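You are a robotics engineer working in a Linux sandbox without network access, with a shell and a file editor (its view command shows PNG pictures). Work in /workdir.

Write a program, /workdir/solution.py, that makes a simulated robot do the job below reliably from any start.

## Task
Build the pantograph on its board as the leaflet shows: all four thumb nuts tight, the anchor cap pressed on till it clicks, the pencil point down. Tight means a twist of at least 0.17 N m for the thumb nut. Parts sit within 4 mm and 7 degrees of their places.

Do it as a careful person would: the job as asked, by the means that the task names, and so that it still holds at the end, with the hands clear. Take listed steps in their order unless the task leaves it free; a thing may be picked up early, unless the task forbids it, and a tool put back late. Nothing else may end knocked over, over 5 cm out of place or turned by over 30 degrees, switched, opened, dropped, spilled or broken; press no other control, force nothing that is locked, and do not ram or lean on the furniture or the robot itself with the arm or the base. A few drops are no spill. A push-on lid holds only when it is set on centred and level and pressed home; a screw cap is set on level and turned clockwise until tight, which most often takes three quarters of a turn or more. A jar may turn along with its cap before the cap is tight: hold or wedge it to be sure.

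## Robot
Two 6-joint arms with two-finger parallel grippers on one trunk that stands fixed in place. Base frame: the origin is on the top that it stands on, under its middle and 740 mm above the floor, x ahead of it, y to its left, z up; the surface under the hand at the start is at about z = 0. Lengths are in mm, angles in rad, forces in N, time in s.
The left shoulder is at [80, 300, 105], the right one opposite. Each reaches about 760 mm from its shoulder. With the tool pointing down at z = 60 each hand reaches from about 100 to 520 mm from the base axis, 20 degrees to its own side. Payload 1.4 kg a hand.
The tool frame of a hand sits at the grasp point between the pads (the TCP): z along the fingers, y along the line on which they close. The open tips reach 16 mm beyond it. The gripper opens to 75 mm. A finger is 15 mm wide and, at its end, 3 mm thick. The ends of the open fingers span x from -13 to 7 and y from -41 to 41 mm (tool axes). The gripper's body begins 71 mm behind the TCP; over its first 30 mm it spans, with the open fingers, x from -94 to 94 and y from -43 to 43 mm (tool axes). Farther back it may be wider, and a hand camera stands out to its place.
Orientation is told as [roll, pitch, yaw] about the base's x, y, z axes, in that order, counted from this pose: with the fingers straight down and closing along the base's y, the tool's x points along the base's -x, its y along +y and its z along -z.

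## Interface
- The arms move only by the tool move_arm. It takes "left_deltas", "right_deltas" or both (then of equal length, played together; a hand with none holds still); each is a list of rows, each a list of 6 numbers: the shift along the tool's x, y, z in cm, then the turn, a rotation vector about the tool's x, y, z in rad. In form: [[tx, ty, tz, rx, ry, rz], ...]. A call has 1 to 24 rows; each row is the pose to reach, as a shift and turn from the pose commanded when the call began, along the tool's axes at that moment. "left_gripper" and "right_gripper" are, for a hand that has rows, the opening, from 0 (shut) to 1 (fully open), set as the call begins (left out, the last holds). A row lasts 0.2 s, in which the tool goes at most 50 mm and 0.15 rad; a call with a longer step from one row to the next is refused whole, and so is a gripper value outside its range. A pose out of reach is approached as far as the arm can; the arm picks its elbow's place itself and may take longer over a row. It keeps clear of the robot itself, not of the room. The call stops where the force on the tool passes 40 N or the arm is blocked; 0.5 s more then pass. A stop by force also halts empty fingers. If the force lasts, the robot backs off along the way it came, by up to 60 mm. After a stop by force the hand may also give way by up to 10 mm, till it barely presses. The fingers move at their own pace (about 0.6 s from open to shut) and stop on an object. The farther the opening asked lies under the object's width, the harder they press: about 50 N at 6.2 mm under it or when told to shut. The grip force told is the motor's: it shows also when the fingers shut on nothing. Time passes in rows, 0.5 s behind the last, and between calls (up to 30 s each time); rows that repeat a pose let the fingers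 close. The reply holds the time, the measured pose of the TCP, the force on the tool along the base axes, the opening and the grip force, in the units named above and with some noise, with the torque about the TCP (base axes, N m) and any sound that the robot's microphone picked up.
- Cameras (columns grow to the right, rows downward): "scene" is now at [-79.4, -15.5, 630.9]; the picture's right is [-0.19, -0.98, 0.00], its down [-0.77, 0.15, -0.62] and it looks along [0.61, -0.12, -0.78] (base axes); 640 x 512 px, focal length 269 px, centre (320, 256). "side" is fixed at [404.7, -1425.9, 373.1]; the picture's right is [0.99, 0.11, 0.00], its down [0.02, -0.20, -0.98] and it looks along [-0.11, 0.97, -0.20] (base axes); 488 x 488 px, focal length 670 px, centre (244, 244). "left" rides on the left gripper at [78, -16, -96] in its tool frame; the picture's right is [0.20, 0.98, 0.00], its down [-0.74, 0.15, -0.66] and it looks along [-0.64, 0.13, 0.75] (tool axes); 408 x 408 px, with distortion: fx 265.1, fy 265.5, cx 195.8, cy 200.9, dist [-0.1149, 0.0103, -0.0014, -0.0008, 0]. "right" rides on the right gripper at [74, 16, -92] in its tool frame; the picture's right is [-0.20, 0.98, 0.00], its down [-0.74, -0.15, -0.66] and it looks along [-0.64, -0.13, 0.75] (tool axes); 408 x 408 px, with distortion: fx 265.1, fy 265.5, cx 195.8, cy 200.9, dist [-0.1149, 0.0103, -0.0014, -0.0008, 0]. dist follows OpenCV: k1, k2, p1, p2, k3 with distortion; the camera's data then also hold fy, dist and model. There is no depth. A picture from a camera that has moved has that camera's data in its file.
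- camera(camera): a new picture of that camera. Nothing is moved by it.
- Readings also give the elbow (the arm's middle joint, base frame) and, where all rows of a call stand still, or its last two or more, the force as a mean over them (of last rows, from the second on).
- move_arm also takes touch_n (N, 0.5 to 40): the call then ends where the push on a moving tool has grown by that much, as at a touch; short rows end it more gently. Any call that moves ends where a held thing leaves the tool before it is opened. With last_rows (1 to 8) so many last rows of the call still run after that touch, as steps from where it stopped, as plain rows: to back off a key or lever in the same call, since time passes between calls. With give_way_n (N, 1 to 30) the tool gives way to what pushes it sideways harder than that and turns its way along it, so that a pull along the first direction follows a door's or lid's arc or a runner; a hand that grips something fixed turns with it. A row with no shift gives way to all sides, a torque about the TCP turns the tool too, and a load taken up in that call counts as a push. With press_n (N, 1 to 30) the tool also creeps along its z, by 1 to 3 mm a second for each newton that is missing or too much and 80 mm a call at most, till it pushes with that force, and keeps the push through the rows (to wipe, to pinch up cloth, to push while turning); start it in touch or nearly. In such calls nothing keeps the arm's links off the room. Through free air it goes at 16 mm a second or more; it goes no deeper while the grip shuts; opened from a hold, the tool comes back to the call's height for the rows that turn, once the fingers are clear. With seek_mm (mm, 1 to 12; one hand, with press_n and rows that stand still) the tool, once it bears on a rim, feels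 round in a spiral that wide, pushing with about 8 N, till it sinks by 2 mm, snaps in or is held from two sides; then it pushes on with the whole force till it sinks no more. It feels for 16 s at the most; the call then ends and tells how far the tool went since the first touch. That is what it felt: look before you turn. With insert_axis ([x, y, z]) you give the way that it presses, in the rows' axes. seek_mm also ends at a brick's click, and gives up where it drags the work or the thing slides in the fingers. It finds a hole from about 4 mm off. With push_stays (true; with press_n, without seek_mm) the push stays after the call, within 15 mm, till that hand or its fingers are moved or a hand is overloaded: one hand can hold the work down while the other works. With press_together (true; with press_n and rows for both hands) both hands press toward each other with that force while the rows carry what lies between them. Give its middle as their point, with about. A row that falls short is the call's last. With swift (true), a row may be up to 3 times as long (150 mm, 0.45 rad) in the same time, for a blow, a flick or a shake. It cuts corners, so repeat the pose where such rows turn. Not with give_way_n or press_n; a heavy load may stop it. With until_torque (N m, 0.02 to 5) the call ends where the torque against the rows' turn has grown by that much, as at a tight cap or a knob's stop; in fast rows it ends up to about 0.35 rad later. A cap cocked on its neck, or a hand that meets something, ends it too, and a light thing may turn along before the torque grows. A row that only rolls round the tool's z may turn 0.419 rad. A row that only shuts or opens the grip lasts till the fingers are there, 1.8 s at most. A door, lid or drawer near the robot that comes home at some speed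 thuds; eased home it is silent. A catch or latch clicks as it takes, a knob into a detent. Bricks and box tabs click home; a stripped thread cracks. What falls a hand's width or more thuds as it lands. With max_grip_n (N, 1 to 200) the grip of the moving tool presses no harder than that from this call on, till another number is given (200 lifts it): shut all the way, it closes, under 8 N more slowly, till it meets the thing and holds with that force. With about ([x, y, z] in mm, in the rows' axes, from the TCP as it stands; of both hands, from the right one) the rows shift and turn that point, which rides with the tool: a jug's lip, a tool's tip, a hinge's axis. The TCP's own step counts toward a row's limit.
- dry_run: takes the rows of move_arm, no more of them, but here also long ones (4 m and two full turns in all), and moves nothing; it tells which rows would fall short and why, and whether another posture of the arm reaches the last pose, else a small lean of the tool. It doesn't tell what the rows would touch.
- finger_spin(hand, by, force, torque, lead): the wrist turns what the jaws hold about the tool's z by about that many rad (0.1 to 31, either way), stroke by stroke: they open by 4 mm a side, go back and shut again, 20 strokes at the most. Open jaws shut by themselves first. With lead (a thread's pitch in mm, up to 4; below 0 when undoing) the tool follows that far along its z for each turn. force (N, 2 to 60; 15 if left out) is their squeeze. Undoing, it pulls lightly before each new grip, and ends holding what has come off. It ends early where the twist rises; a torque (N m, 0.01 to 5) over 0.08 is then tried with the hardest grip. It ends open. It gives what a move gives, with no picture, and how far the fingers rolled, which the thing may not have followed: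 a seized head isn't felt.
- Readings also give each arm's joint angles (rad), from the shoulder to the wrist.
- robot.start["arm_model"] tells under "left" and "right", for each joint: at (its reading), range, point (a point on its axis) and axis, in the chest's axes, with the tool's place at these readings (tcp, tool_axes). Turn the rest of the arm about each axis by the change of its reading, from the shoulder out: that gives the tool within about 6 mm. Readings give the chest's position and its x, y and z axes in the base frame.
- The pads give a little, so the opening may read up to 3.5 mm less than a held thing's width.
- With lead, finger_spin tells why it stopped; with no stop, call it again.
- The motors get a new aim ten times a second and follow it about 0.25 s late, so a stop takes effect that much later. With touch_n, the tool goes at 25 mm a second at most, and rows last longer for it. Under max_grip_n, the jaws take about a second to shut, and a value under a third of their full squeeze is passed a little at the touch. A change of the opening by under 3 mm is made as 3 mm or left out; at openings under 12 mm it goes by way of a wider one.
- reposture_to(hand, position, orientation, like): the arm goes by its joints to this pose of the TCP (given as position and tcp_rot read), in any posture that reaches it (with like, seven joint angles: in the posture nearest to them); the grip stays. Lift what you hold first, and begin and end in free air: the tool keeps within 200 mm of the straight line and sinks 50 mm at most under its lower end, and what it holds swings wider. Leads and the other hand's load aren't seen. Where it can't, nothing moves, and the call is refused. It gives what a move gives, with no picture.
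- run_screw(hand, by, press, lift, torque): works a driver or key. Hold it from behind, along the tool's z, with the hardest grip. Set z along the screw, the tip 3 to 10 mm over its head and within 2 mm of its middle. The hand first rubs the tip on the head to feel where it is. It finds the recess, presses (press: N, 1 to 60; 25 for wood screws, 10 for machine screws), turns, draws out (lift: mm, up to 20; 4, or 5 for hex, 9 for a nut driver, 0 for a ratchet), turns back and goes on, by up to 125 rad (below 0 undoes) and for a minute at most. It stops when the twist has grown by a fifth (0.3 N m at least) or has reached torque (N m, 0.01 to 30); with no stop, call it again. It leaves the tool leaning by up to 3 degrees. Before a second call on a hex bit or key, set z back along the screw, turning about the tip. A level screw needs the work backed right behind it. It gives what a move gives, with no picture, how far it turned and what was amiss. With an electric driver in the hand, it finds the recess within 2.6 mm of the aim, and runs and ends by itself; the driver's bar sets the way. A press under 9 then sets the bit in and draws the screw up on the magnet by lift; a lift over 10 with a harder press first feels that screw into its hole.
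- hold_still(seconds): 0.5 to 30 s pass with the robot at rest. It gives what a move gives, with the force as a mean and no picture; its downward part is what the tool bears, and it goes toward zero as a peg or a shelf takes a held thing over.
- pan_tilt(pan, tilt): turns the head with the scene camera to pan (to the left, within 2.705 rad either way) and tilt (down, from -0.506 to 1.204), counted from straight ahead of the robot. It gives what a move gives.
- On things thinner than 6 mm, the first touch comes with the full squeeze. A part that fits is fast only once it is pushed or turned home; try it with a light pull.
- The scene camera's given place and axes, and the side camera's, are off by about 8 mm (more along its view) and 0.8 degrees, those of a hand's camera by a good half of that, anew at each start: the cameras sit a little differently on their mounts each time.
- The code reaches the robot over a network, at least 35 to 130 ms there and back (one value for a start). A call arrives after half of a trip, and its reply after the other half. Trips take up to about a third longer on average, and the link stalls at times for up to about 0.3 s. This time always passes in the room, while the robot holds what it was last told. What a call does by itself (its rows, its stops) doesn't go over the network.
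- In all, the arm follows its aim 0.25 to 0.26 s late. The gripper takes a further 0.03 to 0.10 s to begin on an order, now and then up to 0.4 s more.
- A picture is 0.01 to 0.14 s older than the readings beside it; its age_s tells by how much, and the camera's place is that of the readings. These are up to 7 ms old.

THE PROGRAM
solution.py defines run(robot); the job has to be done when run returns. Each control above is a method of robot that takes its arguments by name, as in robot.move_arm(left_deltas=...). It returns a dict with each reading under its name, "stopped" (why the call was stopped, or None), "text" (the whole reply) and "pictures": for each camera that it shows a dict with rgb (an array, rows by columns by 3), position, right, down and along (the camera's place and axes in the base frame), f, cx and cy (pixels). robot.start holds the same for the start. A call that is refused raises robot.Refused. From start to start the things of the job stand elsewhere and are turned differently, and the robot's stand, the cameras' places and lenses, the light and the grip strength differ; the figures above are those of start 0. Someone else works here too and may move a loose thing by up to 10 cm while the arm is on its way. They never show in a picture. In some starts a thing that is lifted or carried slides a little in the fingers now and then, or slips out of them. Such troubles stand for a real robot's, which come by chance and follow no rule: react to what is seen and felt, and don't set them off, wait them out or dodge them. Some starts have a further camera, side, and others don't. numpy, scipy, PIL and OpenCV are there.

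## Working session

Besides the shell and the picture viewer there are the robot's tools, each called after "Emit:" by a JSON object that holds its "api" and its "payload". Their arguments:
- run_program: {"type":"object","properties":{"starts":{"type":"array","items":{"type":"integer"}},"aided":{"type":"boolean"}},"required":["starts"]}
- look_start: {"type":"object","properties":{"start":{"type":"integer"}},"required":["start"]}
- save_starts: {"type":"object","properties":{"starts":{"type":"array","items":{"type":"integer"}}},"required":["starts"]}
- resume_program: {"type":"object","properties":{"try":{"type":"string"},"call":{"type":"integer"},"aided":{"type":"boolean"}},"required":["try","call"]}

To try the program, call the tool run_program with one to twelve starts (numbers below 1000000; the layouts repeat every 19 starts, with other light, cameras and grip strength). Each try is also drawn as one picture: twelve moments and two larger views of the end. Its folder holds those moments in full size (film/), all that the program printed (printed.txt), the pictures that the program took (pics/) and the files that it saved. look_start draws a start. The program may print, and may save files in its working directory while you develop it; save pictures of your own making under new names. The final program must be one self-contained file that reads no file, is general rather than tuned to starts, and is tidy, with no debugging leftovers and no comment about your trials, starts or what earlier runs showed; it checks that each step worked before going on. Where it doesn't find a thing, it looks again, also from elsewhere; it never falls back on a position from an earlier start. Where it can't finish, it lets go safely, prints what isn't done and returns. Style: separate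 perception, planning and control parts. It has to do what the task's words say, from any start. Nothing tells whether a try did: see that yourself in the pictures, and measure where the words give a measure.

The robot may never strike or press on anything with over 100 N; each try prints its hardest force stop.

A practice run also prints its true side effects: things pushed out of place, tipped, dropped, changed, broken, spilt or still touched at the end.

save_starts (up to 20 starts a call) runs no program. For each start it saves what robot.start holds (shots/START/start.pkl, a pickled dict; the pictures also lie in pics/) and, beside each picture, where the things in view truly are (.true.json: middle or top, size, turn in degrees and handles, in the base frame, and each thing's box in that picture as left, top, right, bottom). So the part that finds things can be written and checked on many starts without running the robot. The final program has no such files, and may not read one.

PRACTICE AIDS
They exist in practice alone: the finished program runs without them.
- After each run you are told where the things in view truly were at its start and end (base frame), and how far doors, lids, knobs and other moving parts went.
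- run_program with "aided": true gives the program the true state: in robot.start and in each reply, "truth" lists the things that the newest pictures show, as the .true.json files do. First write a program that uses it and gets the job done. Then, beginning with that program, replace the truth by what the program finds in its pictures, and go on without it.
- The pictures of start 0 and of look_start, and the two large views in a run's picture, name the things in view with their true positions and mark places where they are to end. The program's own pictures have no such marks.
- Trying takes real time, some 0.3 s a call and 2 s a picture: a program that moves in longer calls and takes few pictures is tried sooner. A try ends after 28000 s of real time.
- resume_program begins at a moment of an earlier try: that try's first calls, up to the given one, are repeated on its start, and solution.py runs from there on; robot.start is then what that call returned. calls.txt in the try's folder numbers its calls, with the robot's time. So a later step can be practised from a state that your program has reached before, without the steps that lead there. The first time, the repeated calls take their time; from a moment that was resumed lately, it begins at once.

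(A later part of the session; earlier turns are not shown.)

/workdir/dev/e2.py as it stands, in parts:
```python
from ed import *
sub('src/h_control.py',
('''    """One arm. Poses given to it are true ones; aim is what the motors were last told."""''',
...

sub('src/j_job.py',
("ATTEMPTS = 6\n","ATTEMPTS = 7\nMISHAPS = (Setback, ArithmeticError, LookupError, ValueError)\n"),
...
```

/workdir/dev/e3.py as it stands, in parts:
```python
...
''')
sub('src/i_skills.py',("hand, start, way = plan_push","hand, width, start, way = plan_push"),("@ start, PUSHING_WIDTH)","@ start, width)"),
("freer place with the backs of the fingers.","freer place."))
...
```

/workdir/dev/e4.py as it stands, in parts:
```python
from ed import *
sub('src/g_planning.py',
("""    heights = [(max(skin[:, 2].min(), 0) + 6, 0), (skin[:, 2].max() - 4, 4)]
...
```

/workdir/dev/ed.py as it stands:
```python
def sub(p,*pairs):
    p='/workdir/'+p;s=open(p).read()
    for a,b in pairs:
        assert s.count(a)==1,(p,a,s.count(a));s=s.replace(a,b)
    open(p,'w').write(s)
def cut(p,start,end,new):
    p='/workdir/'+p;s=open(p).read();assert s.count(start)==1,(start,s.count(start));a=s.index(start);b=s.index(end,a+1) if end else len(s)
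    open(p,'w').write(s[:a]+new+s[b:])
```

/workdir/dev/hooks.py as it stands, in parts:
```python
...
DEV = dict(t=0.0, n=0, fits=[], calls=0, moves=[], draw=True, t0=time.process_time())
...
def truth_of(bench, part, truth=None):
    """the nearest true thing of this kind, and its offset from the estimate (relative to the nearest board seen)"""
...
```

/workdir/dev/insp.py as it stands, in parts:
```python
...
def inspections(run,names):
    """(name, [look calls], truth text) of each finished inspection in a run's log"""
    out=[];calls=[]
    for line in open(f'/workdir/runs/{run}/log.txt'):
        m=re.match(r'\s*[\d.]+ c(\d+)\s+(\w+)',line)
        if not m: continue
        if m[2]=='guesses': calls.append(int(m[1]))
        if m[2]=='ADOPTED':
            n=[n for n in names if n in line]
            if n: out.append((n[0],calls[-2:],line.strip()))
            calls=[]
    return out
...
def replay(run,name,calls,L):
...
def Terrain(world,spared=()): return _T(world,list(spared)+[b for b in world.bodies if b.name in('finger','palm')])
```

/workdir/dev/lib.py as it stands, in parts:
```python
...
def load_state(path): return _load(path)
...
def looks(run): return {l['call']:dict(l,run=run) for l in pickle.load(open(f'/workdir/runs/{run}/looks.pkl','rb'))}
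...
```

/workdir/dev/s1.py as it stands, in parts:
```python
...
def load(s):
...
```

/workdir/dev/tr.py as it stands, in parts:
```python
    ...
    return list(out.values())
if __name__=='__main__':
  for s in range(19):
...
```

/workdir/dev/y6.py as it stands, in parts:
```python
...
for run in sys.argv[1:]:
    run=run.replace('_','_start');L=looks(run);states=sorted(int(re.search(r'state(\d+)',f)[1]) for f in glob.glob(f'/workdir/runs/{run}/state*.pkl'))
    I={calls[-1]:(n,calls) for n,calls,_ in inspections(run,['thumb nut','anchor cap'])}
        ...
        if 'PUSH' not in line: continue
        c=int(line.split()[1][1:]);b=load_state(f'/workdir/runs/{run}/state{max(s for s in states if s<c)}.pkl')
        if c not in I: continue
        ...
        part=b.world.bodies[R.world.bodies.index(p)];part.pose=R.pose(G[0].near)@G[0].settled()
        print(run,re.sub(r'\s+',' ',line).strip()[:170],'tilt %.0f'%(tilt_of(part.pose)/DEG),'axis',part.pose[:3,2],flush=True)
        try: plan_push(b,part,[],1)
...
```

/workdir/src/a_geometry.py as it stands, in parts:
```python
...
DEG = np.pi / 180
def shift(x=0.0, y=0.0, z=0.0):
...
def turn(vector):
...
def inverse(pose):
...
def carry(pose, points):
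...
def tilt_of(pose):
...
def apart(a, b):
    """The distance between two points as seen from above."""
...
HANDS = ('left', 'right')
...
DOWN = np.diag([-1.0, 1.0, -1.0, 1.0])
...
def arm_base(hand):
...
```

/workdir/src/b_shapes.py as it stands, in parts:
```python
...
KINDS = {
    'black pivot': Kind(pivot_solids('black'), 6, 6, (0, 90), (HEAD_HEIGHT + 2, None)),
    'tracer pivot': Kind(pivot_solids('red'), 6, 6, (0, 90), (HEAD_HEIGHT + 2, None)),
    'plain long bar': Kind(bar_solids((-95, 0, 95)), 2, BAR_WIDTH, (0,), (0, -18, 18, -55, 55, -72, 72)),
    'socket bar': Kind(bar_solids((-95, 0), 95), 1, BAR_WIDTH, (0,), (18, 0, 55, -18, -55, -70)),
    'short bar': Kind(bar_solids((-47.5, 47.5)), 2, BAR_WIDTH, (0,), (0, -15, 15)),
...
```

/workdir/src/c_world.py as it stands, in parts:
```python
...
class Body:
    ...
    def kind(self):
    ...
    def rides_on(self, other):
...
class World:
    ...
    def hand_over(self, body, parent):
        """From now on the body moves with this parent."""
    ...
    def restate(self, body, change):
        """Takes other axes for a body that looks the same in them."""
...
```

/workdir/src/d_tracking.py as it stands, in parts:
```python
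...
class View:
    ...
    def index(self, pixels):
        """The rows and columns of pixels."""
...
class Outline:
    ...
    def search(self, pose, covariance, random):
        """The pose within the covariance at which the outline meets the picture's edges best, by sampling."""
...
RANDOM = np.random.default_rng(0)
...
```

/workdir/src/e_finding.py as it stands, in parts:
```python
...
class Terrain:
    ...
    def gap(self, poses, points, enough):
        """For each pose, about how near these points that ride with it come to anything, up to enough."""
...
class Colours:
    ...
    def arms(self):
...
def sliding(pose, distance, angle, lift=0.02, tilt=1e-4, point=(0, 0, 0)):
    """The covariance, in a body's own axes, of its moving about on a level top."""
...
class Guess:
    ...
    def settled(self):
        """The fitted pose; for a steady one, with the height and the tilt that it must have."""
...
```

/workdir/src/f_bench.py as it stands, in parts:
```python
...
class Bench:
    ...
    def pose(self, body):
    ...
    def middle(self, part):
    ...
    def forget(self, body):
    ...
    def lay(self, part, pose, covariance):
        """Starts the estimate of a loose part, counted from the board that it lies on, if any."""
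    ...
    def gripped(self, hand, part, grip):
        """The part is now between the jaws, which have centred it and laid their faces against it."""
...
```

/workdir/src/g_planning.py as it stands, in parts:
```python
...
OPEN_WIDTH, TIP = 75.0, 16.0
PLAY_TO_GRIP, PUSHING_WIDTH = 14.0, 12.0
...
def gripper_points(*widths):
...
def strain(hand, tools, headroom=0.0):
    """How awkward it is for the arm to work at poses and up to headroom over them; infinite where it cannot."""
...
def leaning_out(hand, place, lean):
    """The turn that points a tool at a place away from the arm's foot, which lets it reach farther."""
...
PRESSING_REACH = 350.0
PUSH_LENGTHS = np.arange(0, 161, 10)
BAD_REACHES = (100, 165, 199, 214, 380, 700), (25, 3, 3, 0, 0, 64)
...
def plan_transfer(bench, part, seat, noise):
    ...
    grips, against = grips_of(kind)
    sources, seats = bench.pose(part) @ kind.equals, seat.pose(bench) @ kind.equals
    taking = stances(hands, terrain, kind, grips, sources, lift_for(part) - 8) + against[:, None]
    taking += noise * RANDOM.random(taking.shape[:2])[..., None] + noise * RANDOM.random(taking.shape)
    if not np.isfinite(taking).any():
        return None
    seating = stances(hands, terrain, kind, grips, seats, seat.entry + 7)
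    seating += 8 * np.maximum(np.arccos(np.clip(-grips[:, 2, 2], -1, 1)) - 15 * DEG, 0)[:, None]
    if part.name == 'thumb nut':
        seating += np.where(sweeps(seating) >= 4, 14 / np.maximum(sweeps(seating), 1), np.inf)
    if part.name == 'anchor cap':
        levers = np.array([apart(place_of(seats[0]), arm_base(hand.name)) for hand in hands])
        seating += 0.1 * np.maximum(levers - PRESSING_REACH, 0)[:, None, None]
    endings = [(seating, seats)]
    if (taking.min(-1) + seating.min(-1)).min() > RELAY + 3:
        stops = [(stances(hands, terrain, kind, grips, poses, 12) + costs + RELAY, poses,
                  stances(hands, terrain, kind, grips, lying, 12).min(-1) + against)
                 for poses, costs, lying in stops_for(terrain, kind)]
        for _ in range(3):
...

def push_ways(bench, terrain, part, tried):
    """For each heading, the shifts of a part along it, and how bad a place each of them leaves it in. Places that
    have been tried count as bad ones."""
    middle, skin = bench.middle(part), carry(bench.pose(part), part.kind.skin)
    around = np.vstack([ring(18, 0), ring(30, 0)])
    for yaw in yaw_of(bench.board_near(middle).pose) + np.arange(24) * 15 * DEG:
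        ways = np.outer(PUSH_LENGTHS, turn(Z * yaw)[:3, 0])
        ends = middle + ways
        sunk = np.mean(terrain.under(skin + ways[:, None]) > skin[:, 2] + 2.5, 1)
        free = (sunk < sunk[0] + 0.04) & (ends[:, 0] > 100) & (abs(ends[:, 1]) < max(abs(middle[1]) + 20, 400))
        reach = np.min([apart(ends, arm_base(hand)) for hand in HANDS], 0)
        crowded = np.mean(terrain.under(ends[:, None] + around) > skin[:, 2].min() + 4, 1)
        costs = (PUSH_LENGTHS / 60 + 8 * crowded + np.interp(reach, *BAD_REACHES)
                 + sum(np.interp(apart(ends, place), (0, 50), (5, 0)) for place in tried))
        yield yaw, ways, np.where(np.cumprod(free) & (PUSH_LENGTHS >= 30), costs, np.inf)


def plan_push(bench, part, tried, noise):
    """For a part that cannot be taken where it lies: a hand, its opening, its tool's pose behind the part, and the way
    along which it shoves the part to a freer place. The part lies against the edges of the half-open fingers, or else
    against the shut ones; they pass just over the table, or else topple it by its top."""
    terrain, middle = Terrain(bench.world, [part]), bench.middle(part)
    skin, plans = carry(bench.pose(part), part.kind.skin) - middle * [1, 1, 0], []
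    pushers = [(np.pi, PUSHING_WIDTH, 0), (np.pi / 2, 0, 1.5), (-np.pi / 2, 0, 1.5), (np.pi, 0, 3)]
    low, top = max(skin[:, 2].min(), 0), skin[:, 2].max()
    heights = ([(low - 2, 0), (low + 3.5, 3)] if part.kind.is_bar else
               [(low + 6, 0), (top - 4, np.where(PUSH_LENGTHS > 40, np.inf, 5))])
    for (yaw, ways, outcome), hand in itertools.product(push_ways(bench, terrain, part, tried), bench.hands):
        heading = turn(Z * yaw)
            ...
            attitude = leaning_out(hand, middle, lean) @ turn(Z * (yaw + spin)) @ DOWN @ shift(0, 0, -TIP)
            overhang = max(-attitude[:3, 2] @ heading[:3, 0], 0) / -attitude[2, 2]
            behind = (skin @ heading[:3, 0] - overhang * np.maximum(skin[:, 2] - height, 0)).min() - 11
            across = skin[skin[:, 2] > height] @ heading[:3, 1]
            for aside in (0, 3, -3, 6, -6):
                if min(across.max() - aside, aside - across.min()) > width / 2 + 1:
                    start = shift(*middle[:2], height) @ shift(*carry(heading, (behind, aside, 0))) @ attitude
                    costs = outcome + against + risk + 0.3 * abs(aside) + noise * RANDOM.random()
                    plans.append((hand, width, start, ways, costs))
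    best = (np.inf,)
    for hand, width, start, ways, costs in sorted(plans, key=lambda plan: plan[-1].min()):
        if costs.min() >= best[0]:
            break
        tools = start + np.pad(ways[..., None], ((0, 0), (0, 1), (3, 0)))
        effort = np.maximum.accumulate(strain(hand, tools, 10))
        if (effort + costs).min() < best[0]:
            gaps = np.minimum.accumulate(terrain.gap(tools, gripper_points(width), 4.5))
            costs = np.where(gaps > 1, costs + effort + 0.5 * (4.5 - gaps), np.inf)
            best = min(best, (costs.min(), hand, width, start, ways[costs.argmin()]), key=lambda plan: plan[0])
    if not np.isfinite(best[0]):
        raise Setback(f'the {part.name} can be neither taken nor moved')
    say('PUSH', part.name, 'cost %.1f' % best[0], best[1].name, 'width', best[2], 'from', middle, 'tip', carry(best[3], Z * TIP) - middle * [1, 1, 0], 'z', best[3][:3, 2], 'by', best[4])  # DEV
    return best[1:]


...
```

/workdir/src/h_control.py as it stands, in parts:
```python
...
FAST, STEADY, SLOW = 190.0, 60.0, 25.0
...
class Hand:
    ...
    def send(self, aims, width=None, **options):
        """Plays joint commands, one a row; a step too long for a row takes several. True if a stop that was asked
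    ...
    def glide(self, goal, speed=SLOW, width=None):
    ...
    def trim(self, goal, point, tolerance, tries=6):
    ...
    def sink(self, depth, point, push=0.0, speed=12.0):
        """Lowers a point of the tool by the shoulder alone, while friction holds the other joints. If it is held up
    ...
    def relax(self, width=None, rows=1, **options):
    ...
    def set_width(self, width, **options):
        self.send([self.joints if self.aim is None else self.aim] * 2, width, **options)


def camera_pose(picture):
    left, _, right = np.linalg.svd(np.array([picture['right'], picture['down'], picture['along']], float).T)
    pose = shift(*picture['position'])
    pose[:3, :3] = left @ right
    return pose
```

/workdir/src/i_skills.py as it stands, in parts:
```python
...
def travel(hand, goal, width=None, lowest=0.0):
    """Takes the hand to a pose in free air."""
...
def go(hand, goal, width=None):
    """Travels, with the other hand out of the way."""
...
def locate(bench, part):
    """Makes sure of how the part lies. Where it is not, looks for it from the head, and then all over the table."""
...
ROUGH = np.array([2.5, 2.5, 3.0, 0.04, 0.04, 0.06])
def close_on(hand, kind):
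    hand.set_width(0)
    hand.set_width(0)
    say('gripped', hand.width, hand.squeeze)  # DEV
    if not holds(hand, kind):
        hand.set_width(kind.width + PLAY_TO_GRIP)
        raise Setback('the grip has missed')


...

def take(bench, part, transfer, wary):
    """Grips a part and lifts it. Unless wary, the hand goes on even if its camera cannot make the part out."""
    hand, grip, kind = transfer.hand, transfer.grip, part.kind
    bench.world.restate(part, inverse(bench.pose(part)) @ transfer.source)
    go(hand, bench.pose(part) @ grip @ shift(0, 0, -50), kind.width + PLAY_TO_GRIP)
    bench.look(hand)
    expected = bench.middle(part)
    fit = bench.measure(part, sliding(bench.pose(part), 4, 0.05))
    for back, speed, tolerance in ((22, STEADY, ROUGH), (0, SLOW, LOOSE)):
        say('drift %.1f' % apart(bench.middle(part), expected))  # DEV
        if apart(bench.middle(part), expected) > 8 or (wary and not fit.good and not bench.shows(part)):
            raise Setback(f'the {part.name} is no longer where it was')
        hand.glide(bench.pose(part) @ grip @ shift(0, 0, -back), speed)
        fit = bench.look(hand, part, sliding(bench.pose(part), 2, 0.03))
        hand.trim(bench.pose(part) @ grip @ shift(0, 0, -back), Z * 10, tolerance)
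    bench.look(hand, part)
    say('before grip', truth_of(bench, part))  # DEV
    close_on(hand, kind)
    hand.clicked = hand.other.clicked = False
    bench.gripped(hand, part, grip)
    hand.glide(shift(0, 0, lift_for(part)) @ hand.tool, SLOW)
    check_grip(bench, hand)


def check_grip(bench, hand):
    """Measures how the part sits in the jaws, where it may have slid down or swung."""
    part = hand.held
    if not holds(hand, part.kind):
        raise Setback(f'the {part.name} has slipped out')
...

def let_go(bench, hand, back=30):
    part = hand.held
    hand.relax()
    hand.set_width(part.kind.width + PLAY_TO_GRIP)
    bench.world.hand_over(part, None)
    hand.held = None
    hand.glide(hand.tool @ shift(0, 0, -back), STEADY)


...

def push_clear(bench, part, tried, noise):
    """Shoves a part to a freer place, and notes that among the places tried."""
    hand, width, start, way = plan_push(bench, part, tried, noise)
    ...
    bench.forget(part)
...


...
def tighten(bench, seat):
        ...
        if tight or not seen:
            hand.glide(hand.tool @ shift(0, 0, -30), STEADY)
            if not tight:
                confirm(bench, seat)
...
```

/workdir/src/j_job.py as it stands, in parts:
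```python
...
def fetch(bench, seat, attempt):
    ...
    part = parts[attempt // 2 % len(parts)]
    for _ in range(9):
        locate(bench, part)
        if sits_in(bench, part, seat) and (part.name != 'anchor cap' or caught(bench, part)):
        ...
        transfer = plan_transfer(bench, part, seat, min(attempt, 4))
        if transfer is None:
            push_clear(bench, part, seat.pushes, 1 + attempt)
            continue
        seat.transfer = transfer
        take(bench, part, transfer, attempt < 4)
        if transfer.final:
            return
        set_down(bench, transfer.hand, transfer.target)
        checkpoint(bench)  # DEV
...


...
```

View /workdir/tmp/s.png

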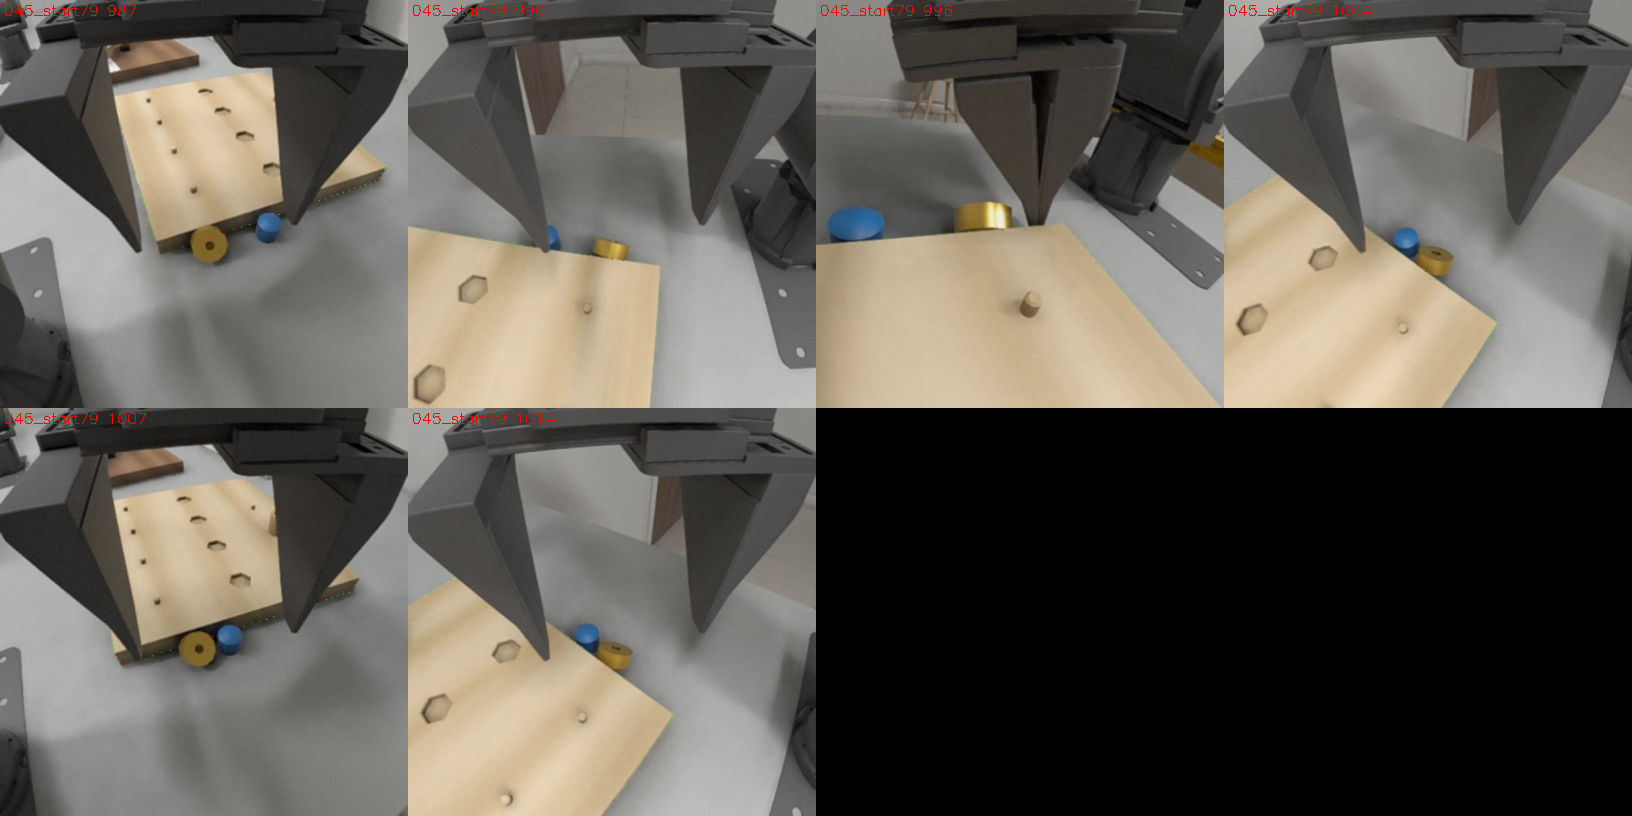

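```bash
cd /workdir/dev; grep -c PUSH ../runs/0[34]*/log.txt | grep -v ":0"; cat > w1.py <<'E'
exec(open('insp.py').read())
import re
def say(*a): pass
def situations(run):
    run=run.replace('_','_start');L=looks(run);states=sorted(int(re.search(r'state(\d+)',f)[1]) for f in glob.glob(f'/workdir/runs/{run}/state*.pkl'))
    I={calls[-1]:(n,calls) for n,calls,_ in inspections(run,['thumb nut','anchor cap'])}
    lines=open(f'/workdir/runs/{run}/log.txt').read().splitlines()
    cs=[int(l.split()[1][1:]) for l in lines if 'PUSH' in l or 'neither taken' in l and re.match(r'\s*[\d.]+ c\d+',l)]
    if run=='045_start79': cs+=[1007,1021]
    for c in sorted(set(cs)):
        if c not in I: continue
        b=load_state(f'/workdir/runs/{run}/state{max(s for s in states if s<c)}.pkl')
        r=replay(run,*I[c],L);l=L[c]
        if r is None: continue
        R,p,G=r
        for body,(n,q,par) in zip(b.world.bodies,l['bodies']):
            if n in KINDS or 'board' in n: body.parent=None;body.pose=q
            if n in KINDS: body.solids=KINDS[n].solids
        part=b.world.bodies[R.world.bodies.index(p)];part.pose=R.pose(G[0].near)@G[0].settled()
        yield run,c,b,part
if __name__=='__main__':
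    out=[]
    for run in sys.argv[1:]:
        for run,c,b,part in situations(run):
            print(run,c,part.name,b.middle(part),'tilt %.0f'%(tilt_of(part.pose)/DEG),'axis',part.pose[:3,2],flush=True)
            out.append((run,c,[(x.name,b.pose(x) if x.known and not any(x.rides_on(a) for a in b.world.arms.values()) else None) for x in b.world.bodies],b.world.bodies.index(part)))
    pickle.dump(out,open('/workdir/tmp/situations.pkl','wb'))
E
time python w1.py 045_79 045_88 045_90 041_88 2>&1 | tail -50
```

```text
../runs/033_start12/log.txt:7
../runs/033_start14/log.txt:5
../runs/033_start3/log.txt:1
../runs/033_start9/log.txt:2
../runs/034_start1/log.txt:1
../runs/037_start12/log.txt:2
../runs/037_start14/log.txt:7
../runs/037_start9/log.txt:3
../runs/039_start73/log.txt:2
../runs/040_start73/log.txt:2
../runs/041_start81/log.txt:1
../runs/041_start83/log.txt:10
../runs/041_start85/log.txt:2
../runs/041_start88/log.txt:8
../runs/041_start90/log.txt:14
../runs/045_start256/log.txt:2
../runs/045_start79/log.txt:1
../runs/045_start88/log.txt:7
../runs/045_start90/log.txt:9
045_start79 990 thumb nut [ 209.02 -270.83   11.36] tilt 55 axis [-0.2  -0.79  0.57]
045_start79 1007 thumb nut [ 232.16 -274.83   10.58] tilt 37 axis [ 0.09 -0.6   0.8 ]
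045_start79 1014 thumb nut [ 230.96 -274.11   11.76] tilt 41 axis [ 0.12 -0.64  0.76]
045_start79 1021 thumb nut [ 231.39 -274.84   10.79] tilt 35 axis [ 0.09 -0.56  0.82]
045_start79 1028 thumb nut [ 231.37 -274.59   10.36] tilt 37 axis [ 0.09 -0.59  0.8 ]
045_start79 1035 thumb nut [ 231.36 -275.16   10.14] tilt 37 axis [ 0.1  -0.59  0.8 ]
045_start79 1042 thumb nut [ 231.48 -274.75   10.1 ] tilt 37 axis [ 0.1  -0.59  0.8 ]
045_start79 1049 thumb nut [ 232.1  -274.98   10.12] tilt 37 axis [ 0.1  -0.59  0.8 ]
045_start88 818 thumb nut [ 228.72 -299.92   12.1 ] tilt 90 axis [-1.    0.04  0.  ]
045_start88 837 thumb nut [ 231.35 -264.83   12.1 ] tilt 90 axis [-0.98  0.21  0.  ]
045_start88 863 thumb nut [ 235.91 -249.11   12.1 ] tilt 90 axis [-0.93  0.36 -0.  ]
045_start88 880 thumb nut [ 248.21 -247.54   12.1 ] tilt 90 axis [-0.6  0.8 -0. ]
045_start88 899 thumb nut [ 235.14 -257.18    2.27] tilt 93 axis [-0.86  0.51 -0.05]
045_start88 921 thumb nut [ 299.95 -240.19   12.1 ] tilt 90 axis [-0.99 -0.12 -0.  ]
045_start88 942 thumb nut [ 355.33 -244.35   12.1 ] tilt 90 axis [-1.    0.07  0.  ]
045_start90 790 thumb nut [ 198.8  -397.98   12.34] tilt 52 axis [-0.78  0.14  0.61]
045_start90 803 thumb nut [ 185.19 -397.83   12.1 ] tilt 90 axis [-1.    0.07  0.  ]
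045_start90 816 thumb nut [ 188.53 -376.78   12.1 ] tilt 90 axis [-0.96 -0.28  0.  ]
045_start90 830 thumb nut [ 184.01 -358.15   12.1 ] tilt 90 axis [-0.82 -0.57 -0.  ]
045_start90 847 thumb nut [ 190.64 -389.73   12.1 ] tilt 90 axis [-0.56 -0.83  0.  ]
045_start90 870 thumb nut [ 183.15 -234.17    9.5 ] tilt 0 axis [0. 0. 1.]
045_start90 891 thumb nut [ 175.74 -212.8     9.5 ] tilt 0 axis [0. 0. 1.]
045_start90 1140 thumb nut [ 190.82 -200.01   12.1 ] tilt 90 axis [-1.   -0.04 -0.  ]
045_start90 1182 thumb nut [ 187.49 -158.96   12.1 ] tilt 90 axis [-0.98  0.18 -0.  ]
041_start88 853 thumb nut [ 229.14 -299.59   12.1 ] tilt 90 axis [-1.    0.05  0.  ]
041_start88 874 thumb nut [ 232.25 -237.8    12.11] tilt 90 axis [-0.99 -0.13 -0.  ]
041_start88 894 thumb nut [ 231.52 -236.71   12.1 ] tilt 90 axis [-0.96 -0.29 -0.  ]
041_start88 912 thumb nut [ 243.72 -241.09   12.11] tilt 90 axis [-0.69 -0.72 -0.  ]
041_start88 929 thumb nut [ 262.94 -245.07   12.1 ] tilt 90 axis [-0.91 -0.42  0.  ]
041_start88 946 thumb nut [ 277.38 -246.51   12.1 ] tilt 90 axis [-1.   0.1 -0. ]
041_start88 965 thumb nut [ 299.83 -245.38   12.1 ] tilt 90 axis [-1.    0.05  0.  ]
041_start88 980 thumb nut [ 272.55 -246.39   12.1 ] tilt 90 axis [-1.    0.03  0.  ]
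real	1m19.230s
user	1m18.822s
sys	0m0.436s
```

```bash
cd /workdir/dev; cat ../src/a_geometry.py | sed -n 75,170p; cat > w2.py <<'E'
exec(open('insp.py').read())
def say(*a): pass
S=pickle.load(open('/workdir/tmp/situations.pkl','rb'))
def scenes():
    for run,c,bodies,k in S:
        states=sorted(int(re.search(r'state(\d+)',f)[1]) for f in glob.glob(f'/workdir/runs/{run}/state*.pkl'))
        b=load_state(f'/workdir/runs/{run}/state{max(s for s in states if s<c)}.pkl')
        for body,(n,p) in zip(b.world.bodies,bodies):
            if n in KINDS or 'board' in n: body.parent=None;body.pose=p
            if n in KINDS: body.solids=KINDS[n].solids
        yield run,c,b,b.world.bodies[k]
if __name__=='__main__':
  for run,c,b,part in scenes():
    terrain,middle=Terrain(b.world,[part]),b.middle(part);skin=carry(b.pose(part),part.kind.skin);res=[]
    for hand in b.hands:
        for lean in np.arange(-42,31,6)*DEG:
            for yaw in np.arange(0,360,15)*DEG:
                for beyond in (4,1):
                    tool=shift(*middle)@leaning_out(hand,middle,lean)@turn(Z*yaw)@DOWN@shift(0,0,beyond-TIP)
                    s=strain(hand,tool[None],12)[0]
                    if not np.isfinite(s): continue
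                    ys=carry(inverse(tool),skin)[:,1];tool=tool@shift(0,(ys.max()+ys.min())/2,0)
                    g=terrain.gap(tool[None],gripper_points(np.ptp(ys)+12),4.5)[0]
                    if g>0.5: res.append((abs(tool[2,1]),np.degrees(np.arcsin(abs(tool[:3,1]@part.pose[:3,2]))),s,g,lean/DEG,beyond,hand.name[0]))
    res.sort(key=lambda r:r[2]+10*r[0])
    print(run,c,middle.round(),'r %.0f'%min(apart(middle,arm_base(h)) for h in HANDS),'tilt %.0f'%(tilt_of(part.pose)/DEG),len(res),' | '.join('ytilt %.2f skew %.0f strain %.1f gap %.1f lean %.0f b%d %s'%r for r in res[:2]),flush=True)
E
time python w2.py
```

```text
    return np.block([[rotation, np.cross(pose[:3, 3], rotation.T).T], [np.zeros((3, 3)), rotation]])


def unit(vectors):
    return vectors / (np.linalg.norm(vectors, axis=-1, keepdims=True) + 1e-12)


def wrap(angle, period=2 * np.pi):
    return (angle + period / 2) % period - period / 2


def tilt_of(pose):
    return np.arccos(np.clip(pose[2, 2], -1, 1))


def about(point, pose):
    """The same movement as the pose, made about this point."""
    return shift(*point) @ pose @ shift(*-np.asarray(point))


def apart(a, b):
    """The distance between two points as seen from above."""
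    return np.linalg.norm((np.asarray(a)[..., :2] - np.asarray(b)[..., :2]), axis=-1)


def spread(*sigmas):
    return np.diag(np.square(np.array(sigmas, float)))


# ======================================================================================================
# Kinematics. Joints: base, shoulder, elbow, wrist pitch, wrist side, roll; at zero the upper arm is
# upright and the tool points down.
# ======================================================================================================

HANDS = ('left', 'right')
SIDE = {'left': 1, 'right': -1}
DOWN = np.diag([-1.0, 1.0, -1.0, 1.0])
JOINT_AXES = (Z, Y, Y, Y, X, Z)
LINKS = ((20, 0, 0), (0, 0, 264.05), (245, 0, 59.95), (0, 0, -73.95), (0, 0, 0), (-44, 0, -166.3))
JOINT_LOW = np.array([-2.5, -1.5, -1.536, -3.1, -1.53, -2.059])
JOINT_HIGH = np.array([2.5, 2.05, 1.483, -0.035, 1.53, 2.059])
STRAIGHT_ELBOW = -0.9


def arm_base(hand):
    return np.array([60.0, 300.0 * SIDE[hand], 105.0])


def links(hand, joints):
    """The pose of each link at its joint, and last that of the flange."""
    pose = shift(*arm_base(hand))
    for angle, axis, link in zip(joints, JOINT_AXES, LINKS):
        pose = pose @ turn(axis * angle)
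        yield pose
        pose = pose @ shift(*link)
    yield pose


def forward(hand, joints):
    """The tool's pose, and each joint's axis as a twist in the base frame (6x6)."""
    poses, screws = list(links(hand, joints)), []
    for pose, axis in zip(poses, JOINT_AXES):
        (x, y, z), (a, b, c) = pose[:3, 3], pose[:3, :3] @ axis
        screws.append((y * c - z * b, z * a - x * c, x * b - y * a, a, b, c))
    return poses[-1] @ DOWN, np.array(screws).T


def joints_for(hand, tools):
    """The joint angles for poses of the tool; beyond reach, those of the arm stretched toward it."""
    flange = tools @ DOWN
    x, y, z = np.moveaxis(flange[..., :3, 3] - flange[..., :3, :3] @ LINKS[5] - arm_base(hand), -1, 0)
    base = np.arctan2(y, x)
    cos, sin = np.cos(base)[..., None], np.sin(base)[..., None]
    ahead, across = cos * flange[..., 0, :] + sin * flange[..., 1, :], cos * flange[..., 1, :] - sin * flange[..., 0, :]
    pitch = np.arctan2(ahead[..., 2], flange[..., 2, 2])
    out, up = np.hypot(x, y) - LINKS[0][0] - LINKS[3][2] * np.sin(pitch), z - LINKS[3][2] * np.cos(pitch)
    upper, fore, span = LINKS[1][2], np.linalg.norm(LINKS[2]), np.hypot(out, up)
    shoulder = np.arctan2(out, up) - np.arccos(np.clip((upper ** 2 + span ** 2 - fore ** 2) / (2 * upper * span), -1, 1))
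    forearm = (np.arctan2(out - upper * np.sin(shoulder), up - upper * np.cos(shoulder))
               - np.arctan2(LINKS[2][0], LINKS[2][2]))
    return np.stack([base, shoulder, forearm - shoulder, pitch - forearm,
                     -np.arcsin(np.clip(across[..., 2], -1, 1)), np.arctan2(across[..., 0], across[..., 1])], -1)


def joint_margin(joints):
    """How far the joints are from their stops, and the elbow from being nearly straight."""
    return np.minimum(np.minimum(joints - JOINT_LOW, JOINT_HIGH - joints).min(-1), (joints[..., 2] - STRAIGHT_ELBOW) / 2)


def read_pose(reply, hand):
    pose = shift(*reply[hand + '_position'])
    pose[:3, :3] = Rotation.from_euler('xyz', reply[hand + '_tcp_rot']).as_matrix()
    return pose @ DOWN
045_start79 990 [ 209. -271.   11.] r 152 tilt 55 11 ytilt 0.10 skew 15 strain 0.9 gap 1.5 lean -6 b4 r | ytilt 0.10 skew 15 strain 0.9 gap 1.5 lean -6 b1 r
045_start79 1007 [ 232. -275.   11.] r 174 tilt 37 0 
045_start79 1014 [ 231. -274.   12.] r 173 tilt 41 0 
045_start79 1021 [ 231. -275.   11.] r 173 tilt 35 0 
045_start79 1028 [ 231. -275.   10.] r 173 tilt 37 0 
045_start79 1035 [ 231. -275.   10.] r 173 tilt 37 0 
045_start79 1042 [ 231. -275.   10.] r 173 tilt 37 0 
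045_start79 1049 [ 232. -275.   10.] r 174 tilt 37 0 
045_start88 818 [ 229. -300.   12.] r 169 tilt 90 0 
045_start88 837 [ 231. -265.   12.] r 175 tilt 90 12 ytilt 0.00 skew 33 strain 0.4 gap 0.7 lean 0 b1 r | ytilt 0.07 skew 17 strain 0.6 gap 1.5 lean -6 b4 r
045_start88 863 [ 236. -249.   12.] r 183 tilt 90 36 ytilt 0.00 skew 39 strain 0.5 gap 1.5 lean 0 b1 r | ytilt 0.00 skew 39 strain 0.5 gap 1.5 lean 0 b4 r
045_start88 880 [ 248. -248.   12.] r 195 tilt 90 33 ytilt 0.00 skew 7 strain 0.5 gap 1.5 lean 0 b1 r | ytilt 0.00 skew 7 strain 0.5 gap 1.5 lean 0 b4 r
045_start88 899 [ 235. -257.    2.] r 180 tilt 93 4 ytilt 0.00 skew 14 strain 0.4 gap 1.3 lean 0 b1 r | ytilt 0.00 skew 29 strain 0.5 gap 1.3 lean 0 b1 r
045_start88 921 [ 300. -240.   12.] r 247 tilt 90 16 ytilt 0.00 skew 83 strain 0.7 gap 4.5 lean 0 b1 r | ytilt 0.00 skew 83 strain 0.7 gap 4.5 lean 0 b4 r
045_start88 942 [ 355. -244.   12.] r 301 tilt 90 62 ytilt 0.00 skew 79 strain 0.5 gap 0.8 lean 0 b1 r | ytilt 0.00 skew 71 strain 0.6 gap 2.5 lean 0 b1 r
045_start90 790 [ 199. -398.   12.] r 170 tilt 52 8 ytilt 0.08 skew 23 strain 0.7 gap 1.5 lean -6 b4 r | ytilt 0.08 skew 23 strain 0.7 gap 1.5 lean -6 b1 r
045_start90 803 [ 185. -398.   12.] r 159 tilt 90 66 ytilt 0.00 skew 79 strain 0.5 gap 1.5 lean 0 b4 r | ytilt 0.00 skew 79 strain 0.5 gap 1.5 lean 0 b1 r
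045_start90 816 [ 189. -377.   12.] r 150 tilt 90 2 ytilt 0.18 skew 13 strain 1.4 gap 1.5 lean -12 b4 r | ytilt 0.18 skew 13 strain 1.5 gap 1.5 lean -12 b1 r
045_start90 830 [ 184. -358.   12.] r 137 tilt 90 3 ytilt 0.20 skew 10 strain 1.3 gap 1.5 lean -12 b4 r | ytilt 0.20 skew 10 strain 1.3 gap 1.5 lean -12 b1 r
045_start90 847 [ 191. -390.   12.] r 158 tilt 90 3 ytilt 0.09 skew 26 strain 1.0 gap 1.5 lean -6 b4 r | ytilt 0.09 skew 26 strain 1.0 gap 1.5 lean -6 b1 r
045_start90 870 [ 183. -234.   10.] r 140 tilt 0 0 
045_start90 891 [ 176. -213.   10.] r 145 tilt 0 0 
045_start90 1140 [ 191. -200.   12.] r 165 tilt 90 1 ytilt 0.50 skew 11 strain 1.9 gap 0.6 lean 30 b1 l
045_start90 1182 [ 187. -159.   12.] r 190 tilt 90 80 ytilt 0.00 skew 64 strain 0.4 gap 1.5 lean 0 b4 r | ytilt 0.00 skew 64 strain 0.4 gap 2.8 lean 0 b1 r
041_start88 853 [ 229. -300.   12.] r 169 tilt 90 0 
041_start88 874 [ 232. -238.   12.] r 183 tilt 90 17 ytilt 0.00 skew 68 strain 1.0 gap 2.6 lean 0 b1 r | ytilt 0.00 skew 68 strain 1.0 gap 1.5 lean 0 b4 r
041_start88 894 [ 232. -237.   12.] r 183 tilt 90 22 ytilt 0.00 skew 58 strain 1.0 gap 4.5 lean 0 b1 r | ytilt 0.00 skew 58 strain 1.0 gap 1.5 lean 0 b4 r
041_start88 912 [ 244. -241.   12.] r 193 tilt 90 27 ytilt 0.00 skew 44 strain 0.7 gap 4.5 lean 0 b1 r | ytilt 0.00 skew 44 strain 0.7 gap 4.5 lean 0 b4 r
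041_start88 929 [ 263. -245.   12.] r 210 tilt 90 20 ytilt 0.00 skew 80 strain 0.6 gap 0.7 lean 0 b1 r | ytilt 0.00 skew 65 strain 0.7 gap 1.5 lean 0 b1 r
041_start88 946 [ 277. -247.   12.] r 224 tilt 90 14 ytilt 0.00 skew 84 strain 0.7 gap 1.5 lean 0 b1 r | ytilt 0.10 skew 82 strain 0.8 gap 1.1 lean -6 b4 r
041_start88 965 [ 300. -245.   12.] r 246 tilt 90 31 ytilt 0.00 skew 72 strain 0.6 gap 0.6 lean 0 b1 r | ytilt 0.00 skew 87 strain 0.7 gap 1.5 lean 0 b4 r
041_start88 980 [ 273. -246.   12.] r 219 tilt 90 12 ytilt 0.00 skew 88 strain 0.7 gap 0.6 lean 0 b1 r | ytilt 0.10 skew 84 strain 0.9 gap 1.5 lean -6 b1 r
real	0m46.698s
user	0m46.630s
sys	0m0.216s
```

```bash
cd /workdir/dev; cp -r ../src ../old/src_ctx14; ls ../runs/045_start79/state* ../runs/045_start88/state* ../runs/045_start90/state* | tr '\n' ' '; cat > /tmp/e1.py <<'E'
from ed import *
sub('src/g_planning.py',
('''def push_ways(bench, terrain, part, tried):''',
'''def plan_pinch(bench, part, noise):
    """For a small part that no proper grip fits where it lies: a hand, its opening, its tool's pose for any pinch that
    can lift the part out, and the movement that takes both to a free place. None if there is no such pinch."""
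    terrain, middle, best = Terrain(bench.world, [part]), bench.middle(part), (np.inf, None)
    skin = carry(bench.pose(part), part.kind.skin)
    moves = np.array([shift(*stop, -max(skin[:, 2].min(), 0)) @ turn(Z * yaw * DEG) @ shift(*-middle[:2])
                      for stop in STOPS for yaw in range(0, 360, 30)])
    crowded = 18 - terrain.gap(shift(0, 0, 19) @ moves, skin, 18)
    ways = np.array(list(itertools.product(np.arange(-24, 49, 6) * DEG, np.arange(36) * 10 * DEG, (0, 3, -3))))
    for hand in bench.hands:
        tools = np.array([shift(*middle) @ leaning_out(hand, middle, lean) @ turn(Z * yaw) @ DOWN @ shift(aside, 0, 3 - TIP)
                          for lean, yaw, aside in ways])
        slant, skew = np.abs(tools[:, 2, 1]), np.arccos(np.clip(tools[:, :3, 1] @ bench.pose(part)[:3, 2], -1, 1))
        costs = strain(hand, tools, 12) + 6 * slant + 2 * np.abs(np.sin(2 * skew)) + 0.4 * np.abs(ways[:, 2])
        for tool, cost in zip(tools[slant < 0.3], costs[slant < 0.3] + noise * RANDOM.random(np.sum(slant < 0.3))):
            width = 2 * np.abs(carry(inverse(tool), skin)[:, 1]).max() + 11
            if cost < best[0] and width < 50:
                touching, raised = terrain.gap(np.array([tool, shift(0, 0, 7) @ tool]), gripper_points(width), 9)
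                leaving = strain(hand, moves @ tool, 25) + crowded
                cost += 0.35 * (9 - raised) + 0.3 * leaving.min() if touching > 0.5 else np.inf
                best = min(best, (cost, (hand, width, tool, moves[leaving.argmin()])), key=lambda plan: plan[0])
    if best[1]: say('PINCH', part.name, 'cost %.1f' % best[0], best[1][0].name, 'width %.0f' % best[1][1], 'from', middle, 'axis', bench.pose(part)[:3, 2], 'y', best[1][2][:3, 1], 'z', best[1][2][:3, 2], 'to', carry(best[1][3], middle))  # DEV
    return best[1]


def push_ways(bench, terrain, part, tried):'''),
('''    against the shut ones; they pass just over the table, or else topple it by its top."""''',
'''    against the shut ones; they pass just over the table, or topple it by its edge, or else drag it by its top."""'''),
('''                    plans.append((hand, width, start, ways, costs))
''','''                    plans.append((hand, width, start, ways, costs))
            if not width and height == heights[0][0] and not part.kind.is_bar:
                costs = outcome + np.where(PUSH_LENGTHS > 50, np.inf, DRAGGING) + noise * RANDOM.random()
                plans.append((hand, 0, shift(*middle[:2], skin[apart(skin, (0, 0)) < 6, 2].max() - 5) @ attitude, ways, costs))
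'''),
('''PUSH_LENGTHS = np.arange(0, 161, 10)''','''PUSH_LENGTHS, DRAGGING = np.arange(0, 161, 10), 6.0'''),
)
sub('src/i_skills.py',
('''def take(bench, part, transfer, wary):
    """Grips a part and lifts it. Unless wary, the hand goes on even if its camera cannot make the part out."""
    hand, grip, kind = transfer.hand, transfer.grip, part.kind
    bench.world.restate(part, inverse(bench.pose(part)) @ transfer.source)
    go(hand, bench.pose(part) @ grip @ shift(0, 0, -50), kind.width + PLAY_TO_GRIP)
''','''def reach_for(bench, hand, part, grip, width, wary):
    """Brings the open jaws round a part. Unless wary, the hand goes on even if its camera cannot make the part out."""
    go(hand, bench.pose(part) @ grip @ shift(0, 0, -50), width)
'''),
('''    say('before grip', truth_of(bench, part))  # DEV
    close_on(hand, kind)
    hand.clicked = hand.other.clicked = False
    bench.gripped(hand, part, grip)
''','''    say('before grip', truth_of(bench, part))  # DEV


def take(bench, part, transfer, wary):
    """Grips a part and lifts it."""
    hand = transfer.hand
    bench.world.restate(part, inverse(bench.pose(part)) @ transfer.source)
    reach_for(bench, hand, part, transfer.grip, part.kind.width + PLAY_TO_GRIP, wary)
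    close_on(hand, part.kind)
    hand.clicked = hand.other.clicked = False
    bench.gripped(hand, part, transfer.grip)
'''),
('''def push_clear(bench, part, tried, noise):''','''def lift_clear(bench, part, hand, width, tool, move):
    """Pinches a part anyhow, and takes it to a free place if it stays in the jaws."""
    pose = bench.pose(part)
    reach_for(bench, hand, part, inverse(pose) @ tool, width, False)
    for opening in (0, 0):
        hand.set_width(opening)
    say('pinched', hand.width, hand.squeeze)  # DEV
    goal = move @ hand.tool
    hand.glide(shift(0, 0, 25) @ hand.tool)
    if hand.width > 3:
        bench.forget(part)
        travel(hand, shift(0, 0, 25) @ goal, lowest=60)
        hand.glide(shift(0, 0, 5) @ goal)
        hand.trim(shift(0, 0, 5) @ goal, Z * 10, ROUGH)
        hand.sink(hand.tool[2, 3] - goal[2, 3], Z * 10)
        bench.lay(part, move @ pose, sliding(pose, 5, 0.3))
    open_and_leave(hand, width + 6)


def push_clear(bench, part, tried, noise):'''),
('''def let_go(bench, hand, back=30):
    part = hand.held
    hand.relax()
    hand.set_width(part.kind.width + PLAY_TO_GRIP)
    bench.world.hand_over(part, None)
    hand.held = None
    hand.glide(hand.tool @ shift(0, 0, -back), STEADY)
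''','''def let_go(bench, hand):
    part = hand.held
    hand.relax()
    hand.set_width(part.kind.width + PLAY_TO_GRIP)
    bench.world.hand_over(part, None)
    hand.held = None
    hand.back_off()
'''),
('''    open_and_leave(hand, width + 6)
''','''    hand.relax(width + 6, rows=3)
    hand.back_off()
'''),
('''            hand.glide(hand.tool @ shift(0, 0, -30), STEADY)
            if not tight:''','''            hand.back_off()
            if not tight:'''),
('''    for opening in (0, 0):
        hand.set_width(opening)
''','''    hand.shut()
'''),
('''    hand.set_width(0)
    hand.set_width(0)
    say('gripped\'''','''    hand.shut()
    say('gripped\''''),
)
sub('src/h_control.py',
('''        self.send([self.joints if self.aim is None else self.aim] * 2, width, **options)
''','''        self.send([self.joints if self.aim is None else self.aim] * 2, width, **options)

    def shut(self):
        """The second call gives the squeeze time to build up."""
        for _ in range(2):
            self.set_width(0)

    def back_off(self):
        self.glide(self.tool @ shift(0, 0, -30), STEADY)
'''))
sub('src/j_job.py',
('''        if transfer is None:
            push_clear(bench, part, seat.pushes, 1 + attempt)
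            continue
''','''        if transfer is None:
            pinch = plan_pinch(bench, part, 1 + attempt) if round_ % 3 < 2 else None
            if pinch:
                lift_clear(bench, part, *pinch)
            else:
                push_clear(bench, part, seat.pushes, 1 + attempt)
            continue
'''),
('''    for _ in range(9):
        locate(bench, part)''','''    for round_ in range(9):
        locate(bench, part)'''),
('''        hand.glide(hand.tool @ shift(0, 0, -30), STEADY)
''','''        hand.back_off()
'''))
E
python /tmp/e1.py 2>&1 || PYTHONPATH=/workdir/dev python /tmp/e1.py; grep -n "let_go(" ../src/*.py; grep -n "options" ../src/*.py | grep -v "^../src/b_"
```

```text
../runs/045_start79/state1054.pkl ../runs/045_start79/state132.pkl ../runs/045_start79/state171.pkl ../runs/045_start79/state19.pkl ../runs/045_start79/state210.pkl ../runs/045_start79/state245.pkl ../runs/045_start79/state291.pkl ../runs/045_start79/state332.pkl ../runs/045_start79/state366.pkl ../runs/045_start79/state405.pkl ../runs/045_start79/state431.pkl ../runs/045_start79/state46.pkl ../runs/045_start79/state471.pkl ../runs/045_start79/state621.pkl ../runs/045_start79/state670.pkl ../runs/045_start79/state809.pkl ../runs/045_start79/state842.pkl ../runs/045_start79/state981.pkl ../runs/045_start88/state1004.pkl ../runs/045_start88/state110.pkl ../runs/045_start88/state1165.pkl ../runs/045_start88/state1195.pkl ../runs/045_start88/state1236.pkl ../runs/045_start88/state1391.pkl ../runs/045_start88/state1416.pkl ../runs/045_start88/state1466.pkl ../runs/045_start88/state149.pkl ../runs/045_start88/state1510.pkl ../runs/045_start88/state1514.pkl ../runs/045_start88/state188.pkl ../runs/045_start88/state19.pkl ../runs/045_start88/state229.pkl ../runs/045_start88/state275.pkl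 ../runs/045_start88/state302.pkl ../runs/045_start88/state346.pkl ../runs/045_start88/state386.pkl ../runs/045_start88/state422.pkl ../runs/045_start88/state597.pkl ../runs/045_start88/state638.pkl ../runs/045_start88/state81.pkl ../runs/045_start88/state813.pkl ../runs/045_start90/state101.pkl ../runs/045_start90/state1128.pkl ../runs/045_start90/state1232.pkl ../runs/045_start90/state1274.pkl ../runs/045_start90/state1436.pkl ../runs/045_start90/state1462.pkl ../runs/045_start90/state1517.pkl ../runs/045_start90/state1561.pkl ../runs/045_start90/state1566.pkl ../runs/045_start90/state159.pkl ../runs/045_start90/state196.pkl ../runs/045_start90/state22.pkl ../runs/045_start90/state238.pkl ../runs/045_start90/state282.pkl ../runs/045_start90/state324.pkl ../runs/045_start90/state367.pkl ../runs/045_start90/state403.pkl ../runs/045_start90/state555.pkl ../runs/045_start90/state590.pkl ../runs/045_start90/state63.pkl ../runs/045_start90/state781.pkl ../runs/045_start90/state969.pkl Traceback (most recent call last):
  File "/tmp/e1.py", line 1, in <module>
    from ed import *
ModuleNotFoundError: No module named 'ed'
../src/i_skills.py:169:def let_go(bench, hand):
../src/i_skills.py:188:    let_go(bench, hand)
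../src/i_skills.py:351:    let_go(bench, hand)
../src/j_job.py:130:            let_go(bench, hand)
../src/h_control.py:85:    def send(self, aims, width=None, **options):
../src/h_control.py:97:            options[self.name + '_gripper'] = float(np.clip(width / OPEN_WIDTH, 0, 1))
../src/h_control.py:102:            self.call(self.robot.move_arm, **{self.name + '_deltas': deltas}, **options)
../src/h_control.py:111:                if 'until_torque' in options and 'torque' in stop:
../src/h_control.py:243:    def relax(self, width=None, rows=1, **options):
../src/h_control.py:244:        self.send([self.joints] * rows, width, **options)
../src/h_control.py:246:    def set_width(self, width, **options):
../src/h_control.py:247:        self.send([self.joints if self.aim is None else self.aim] * 2, width, **options)
```

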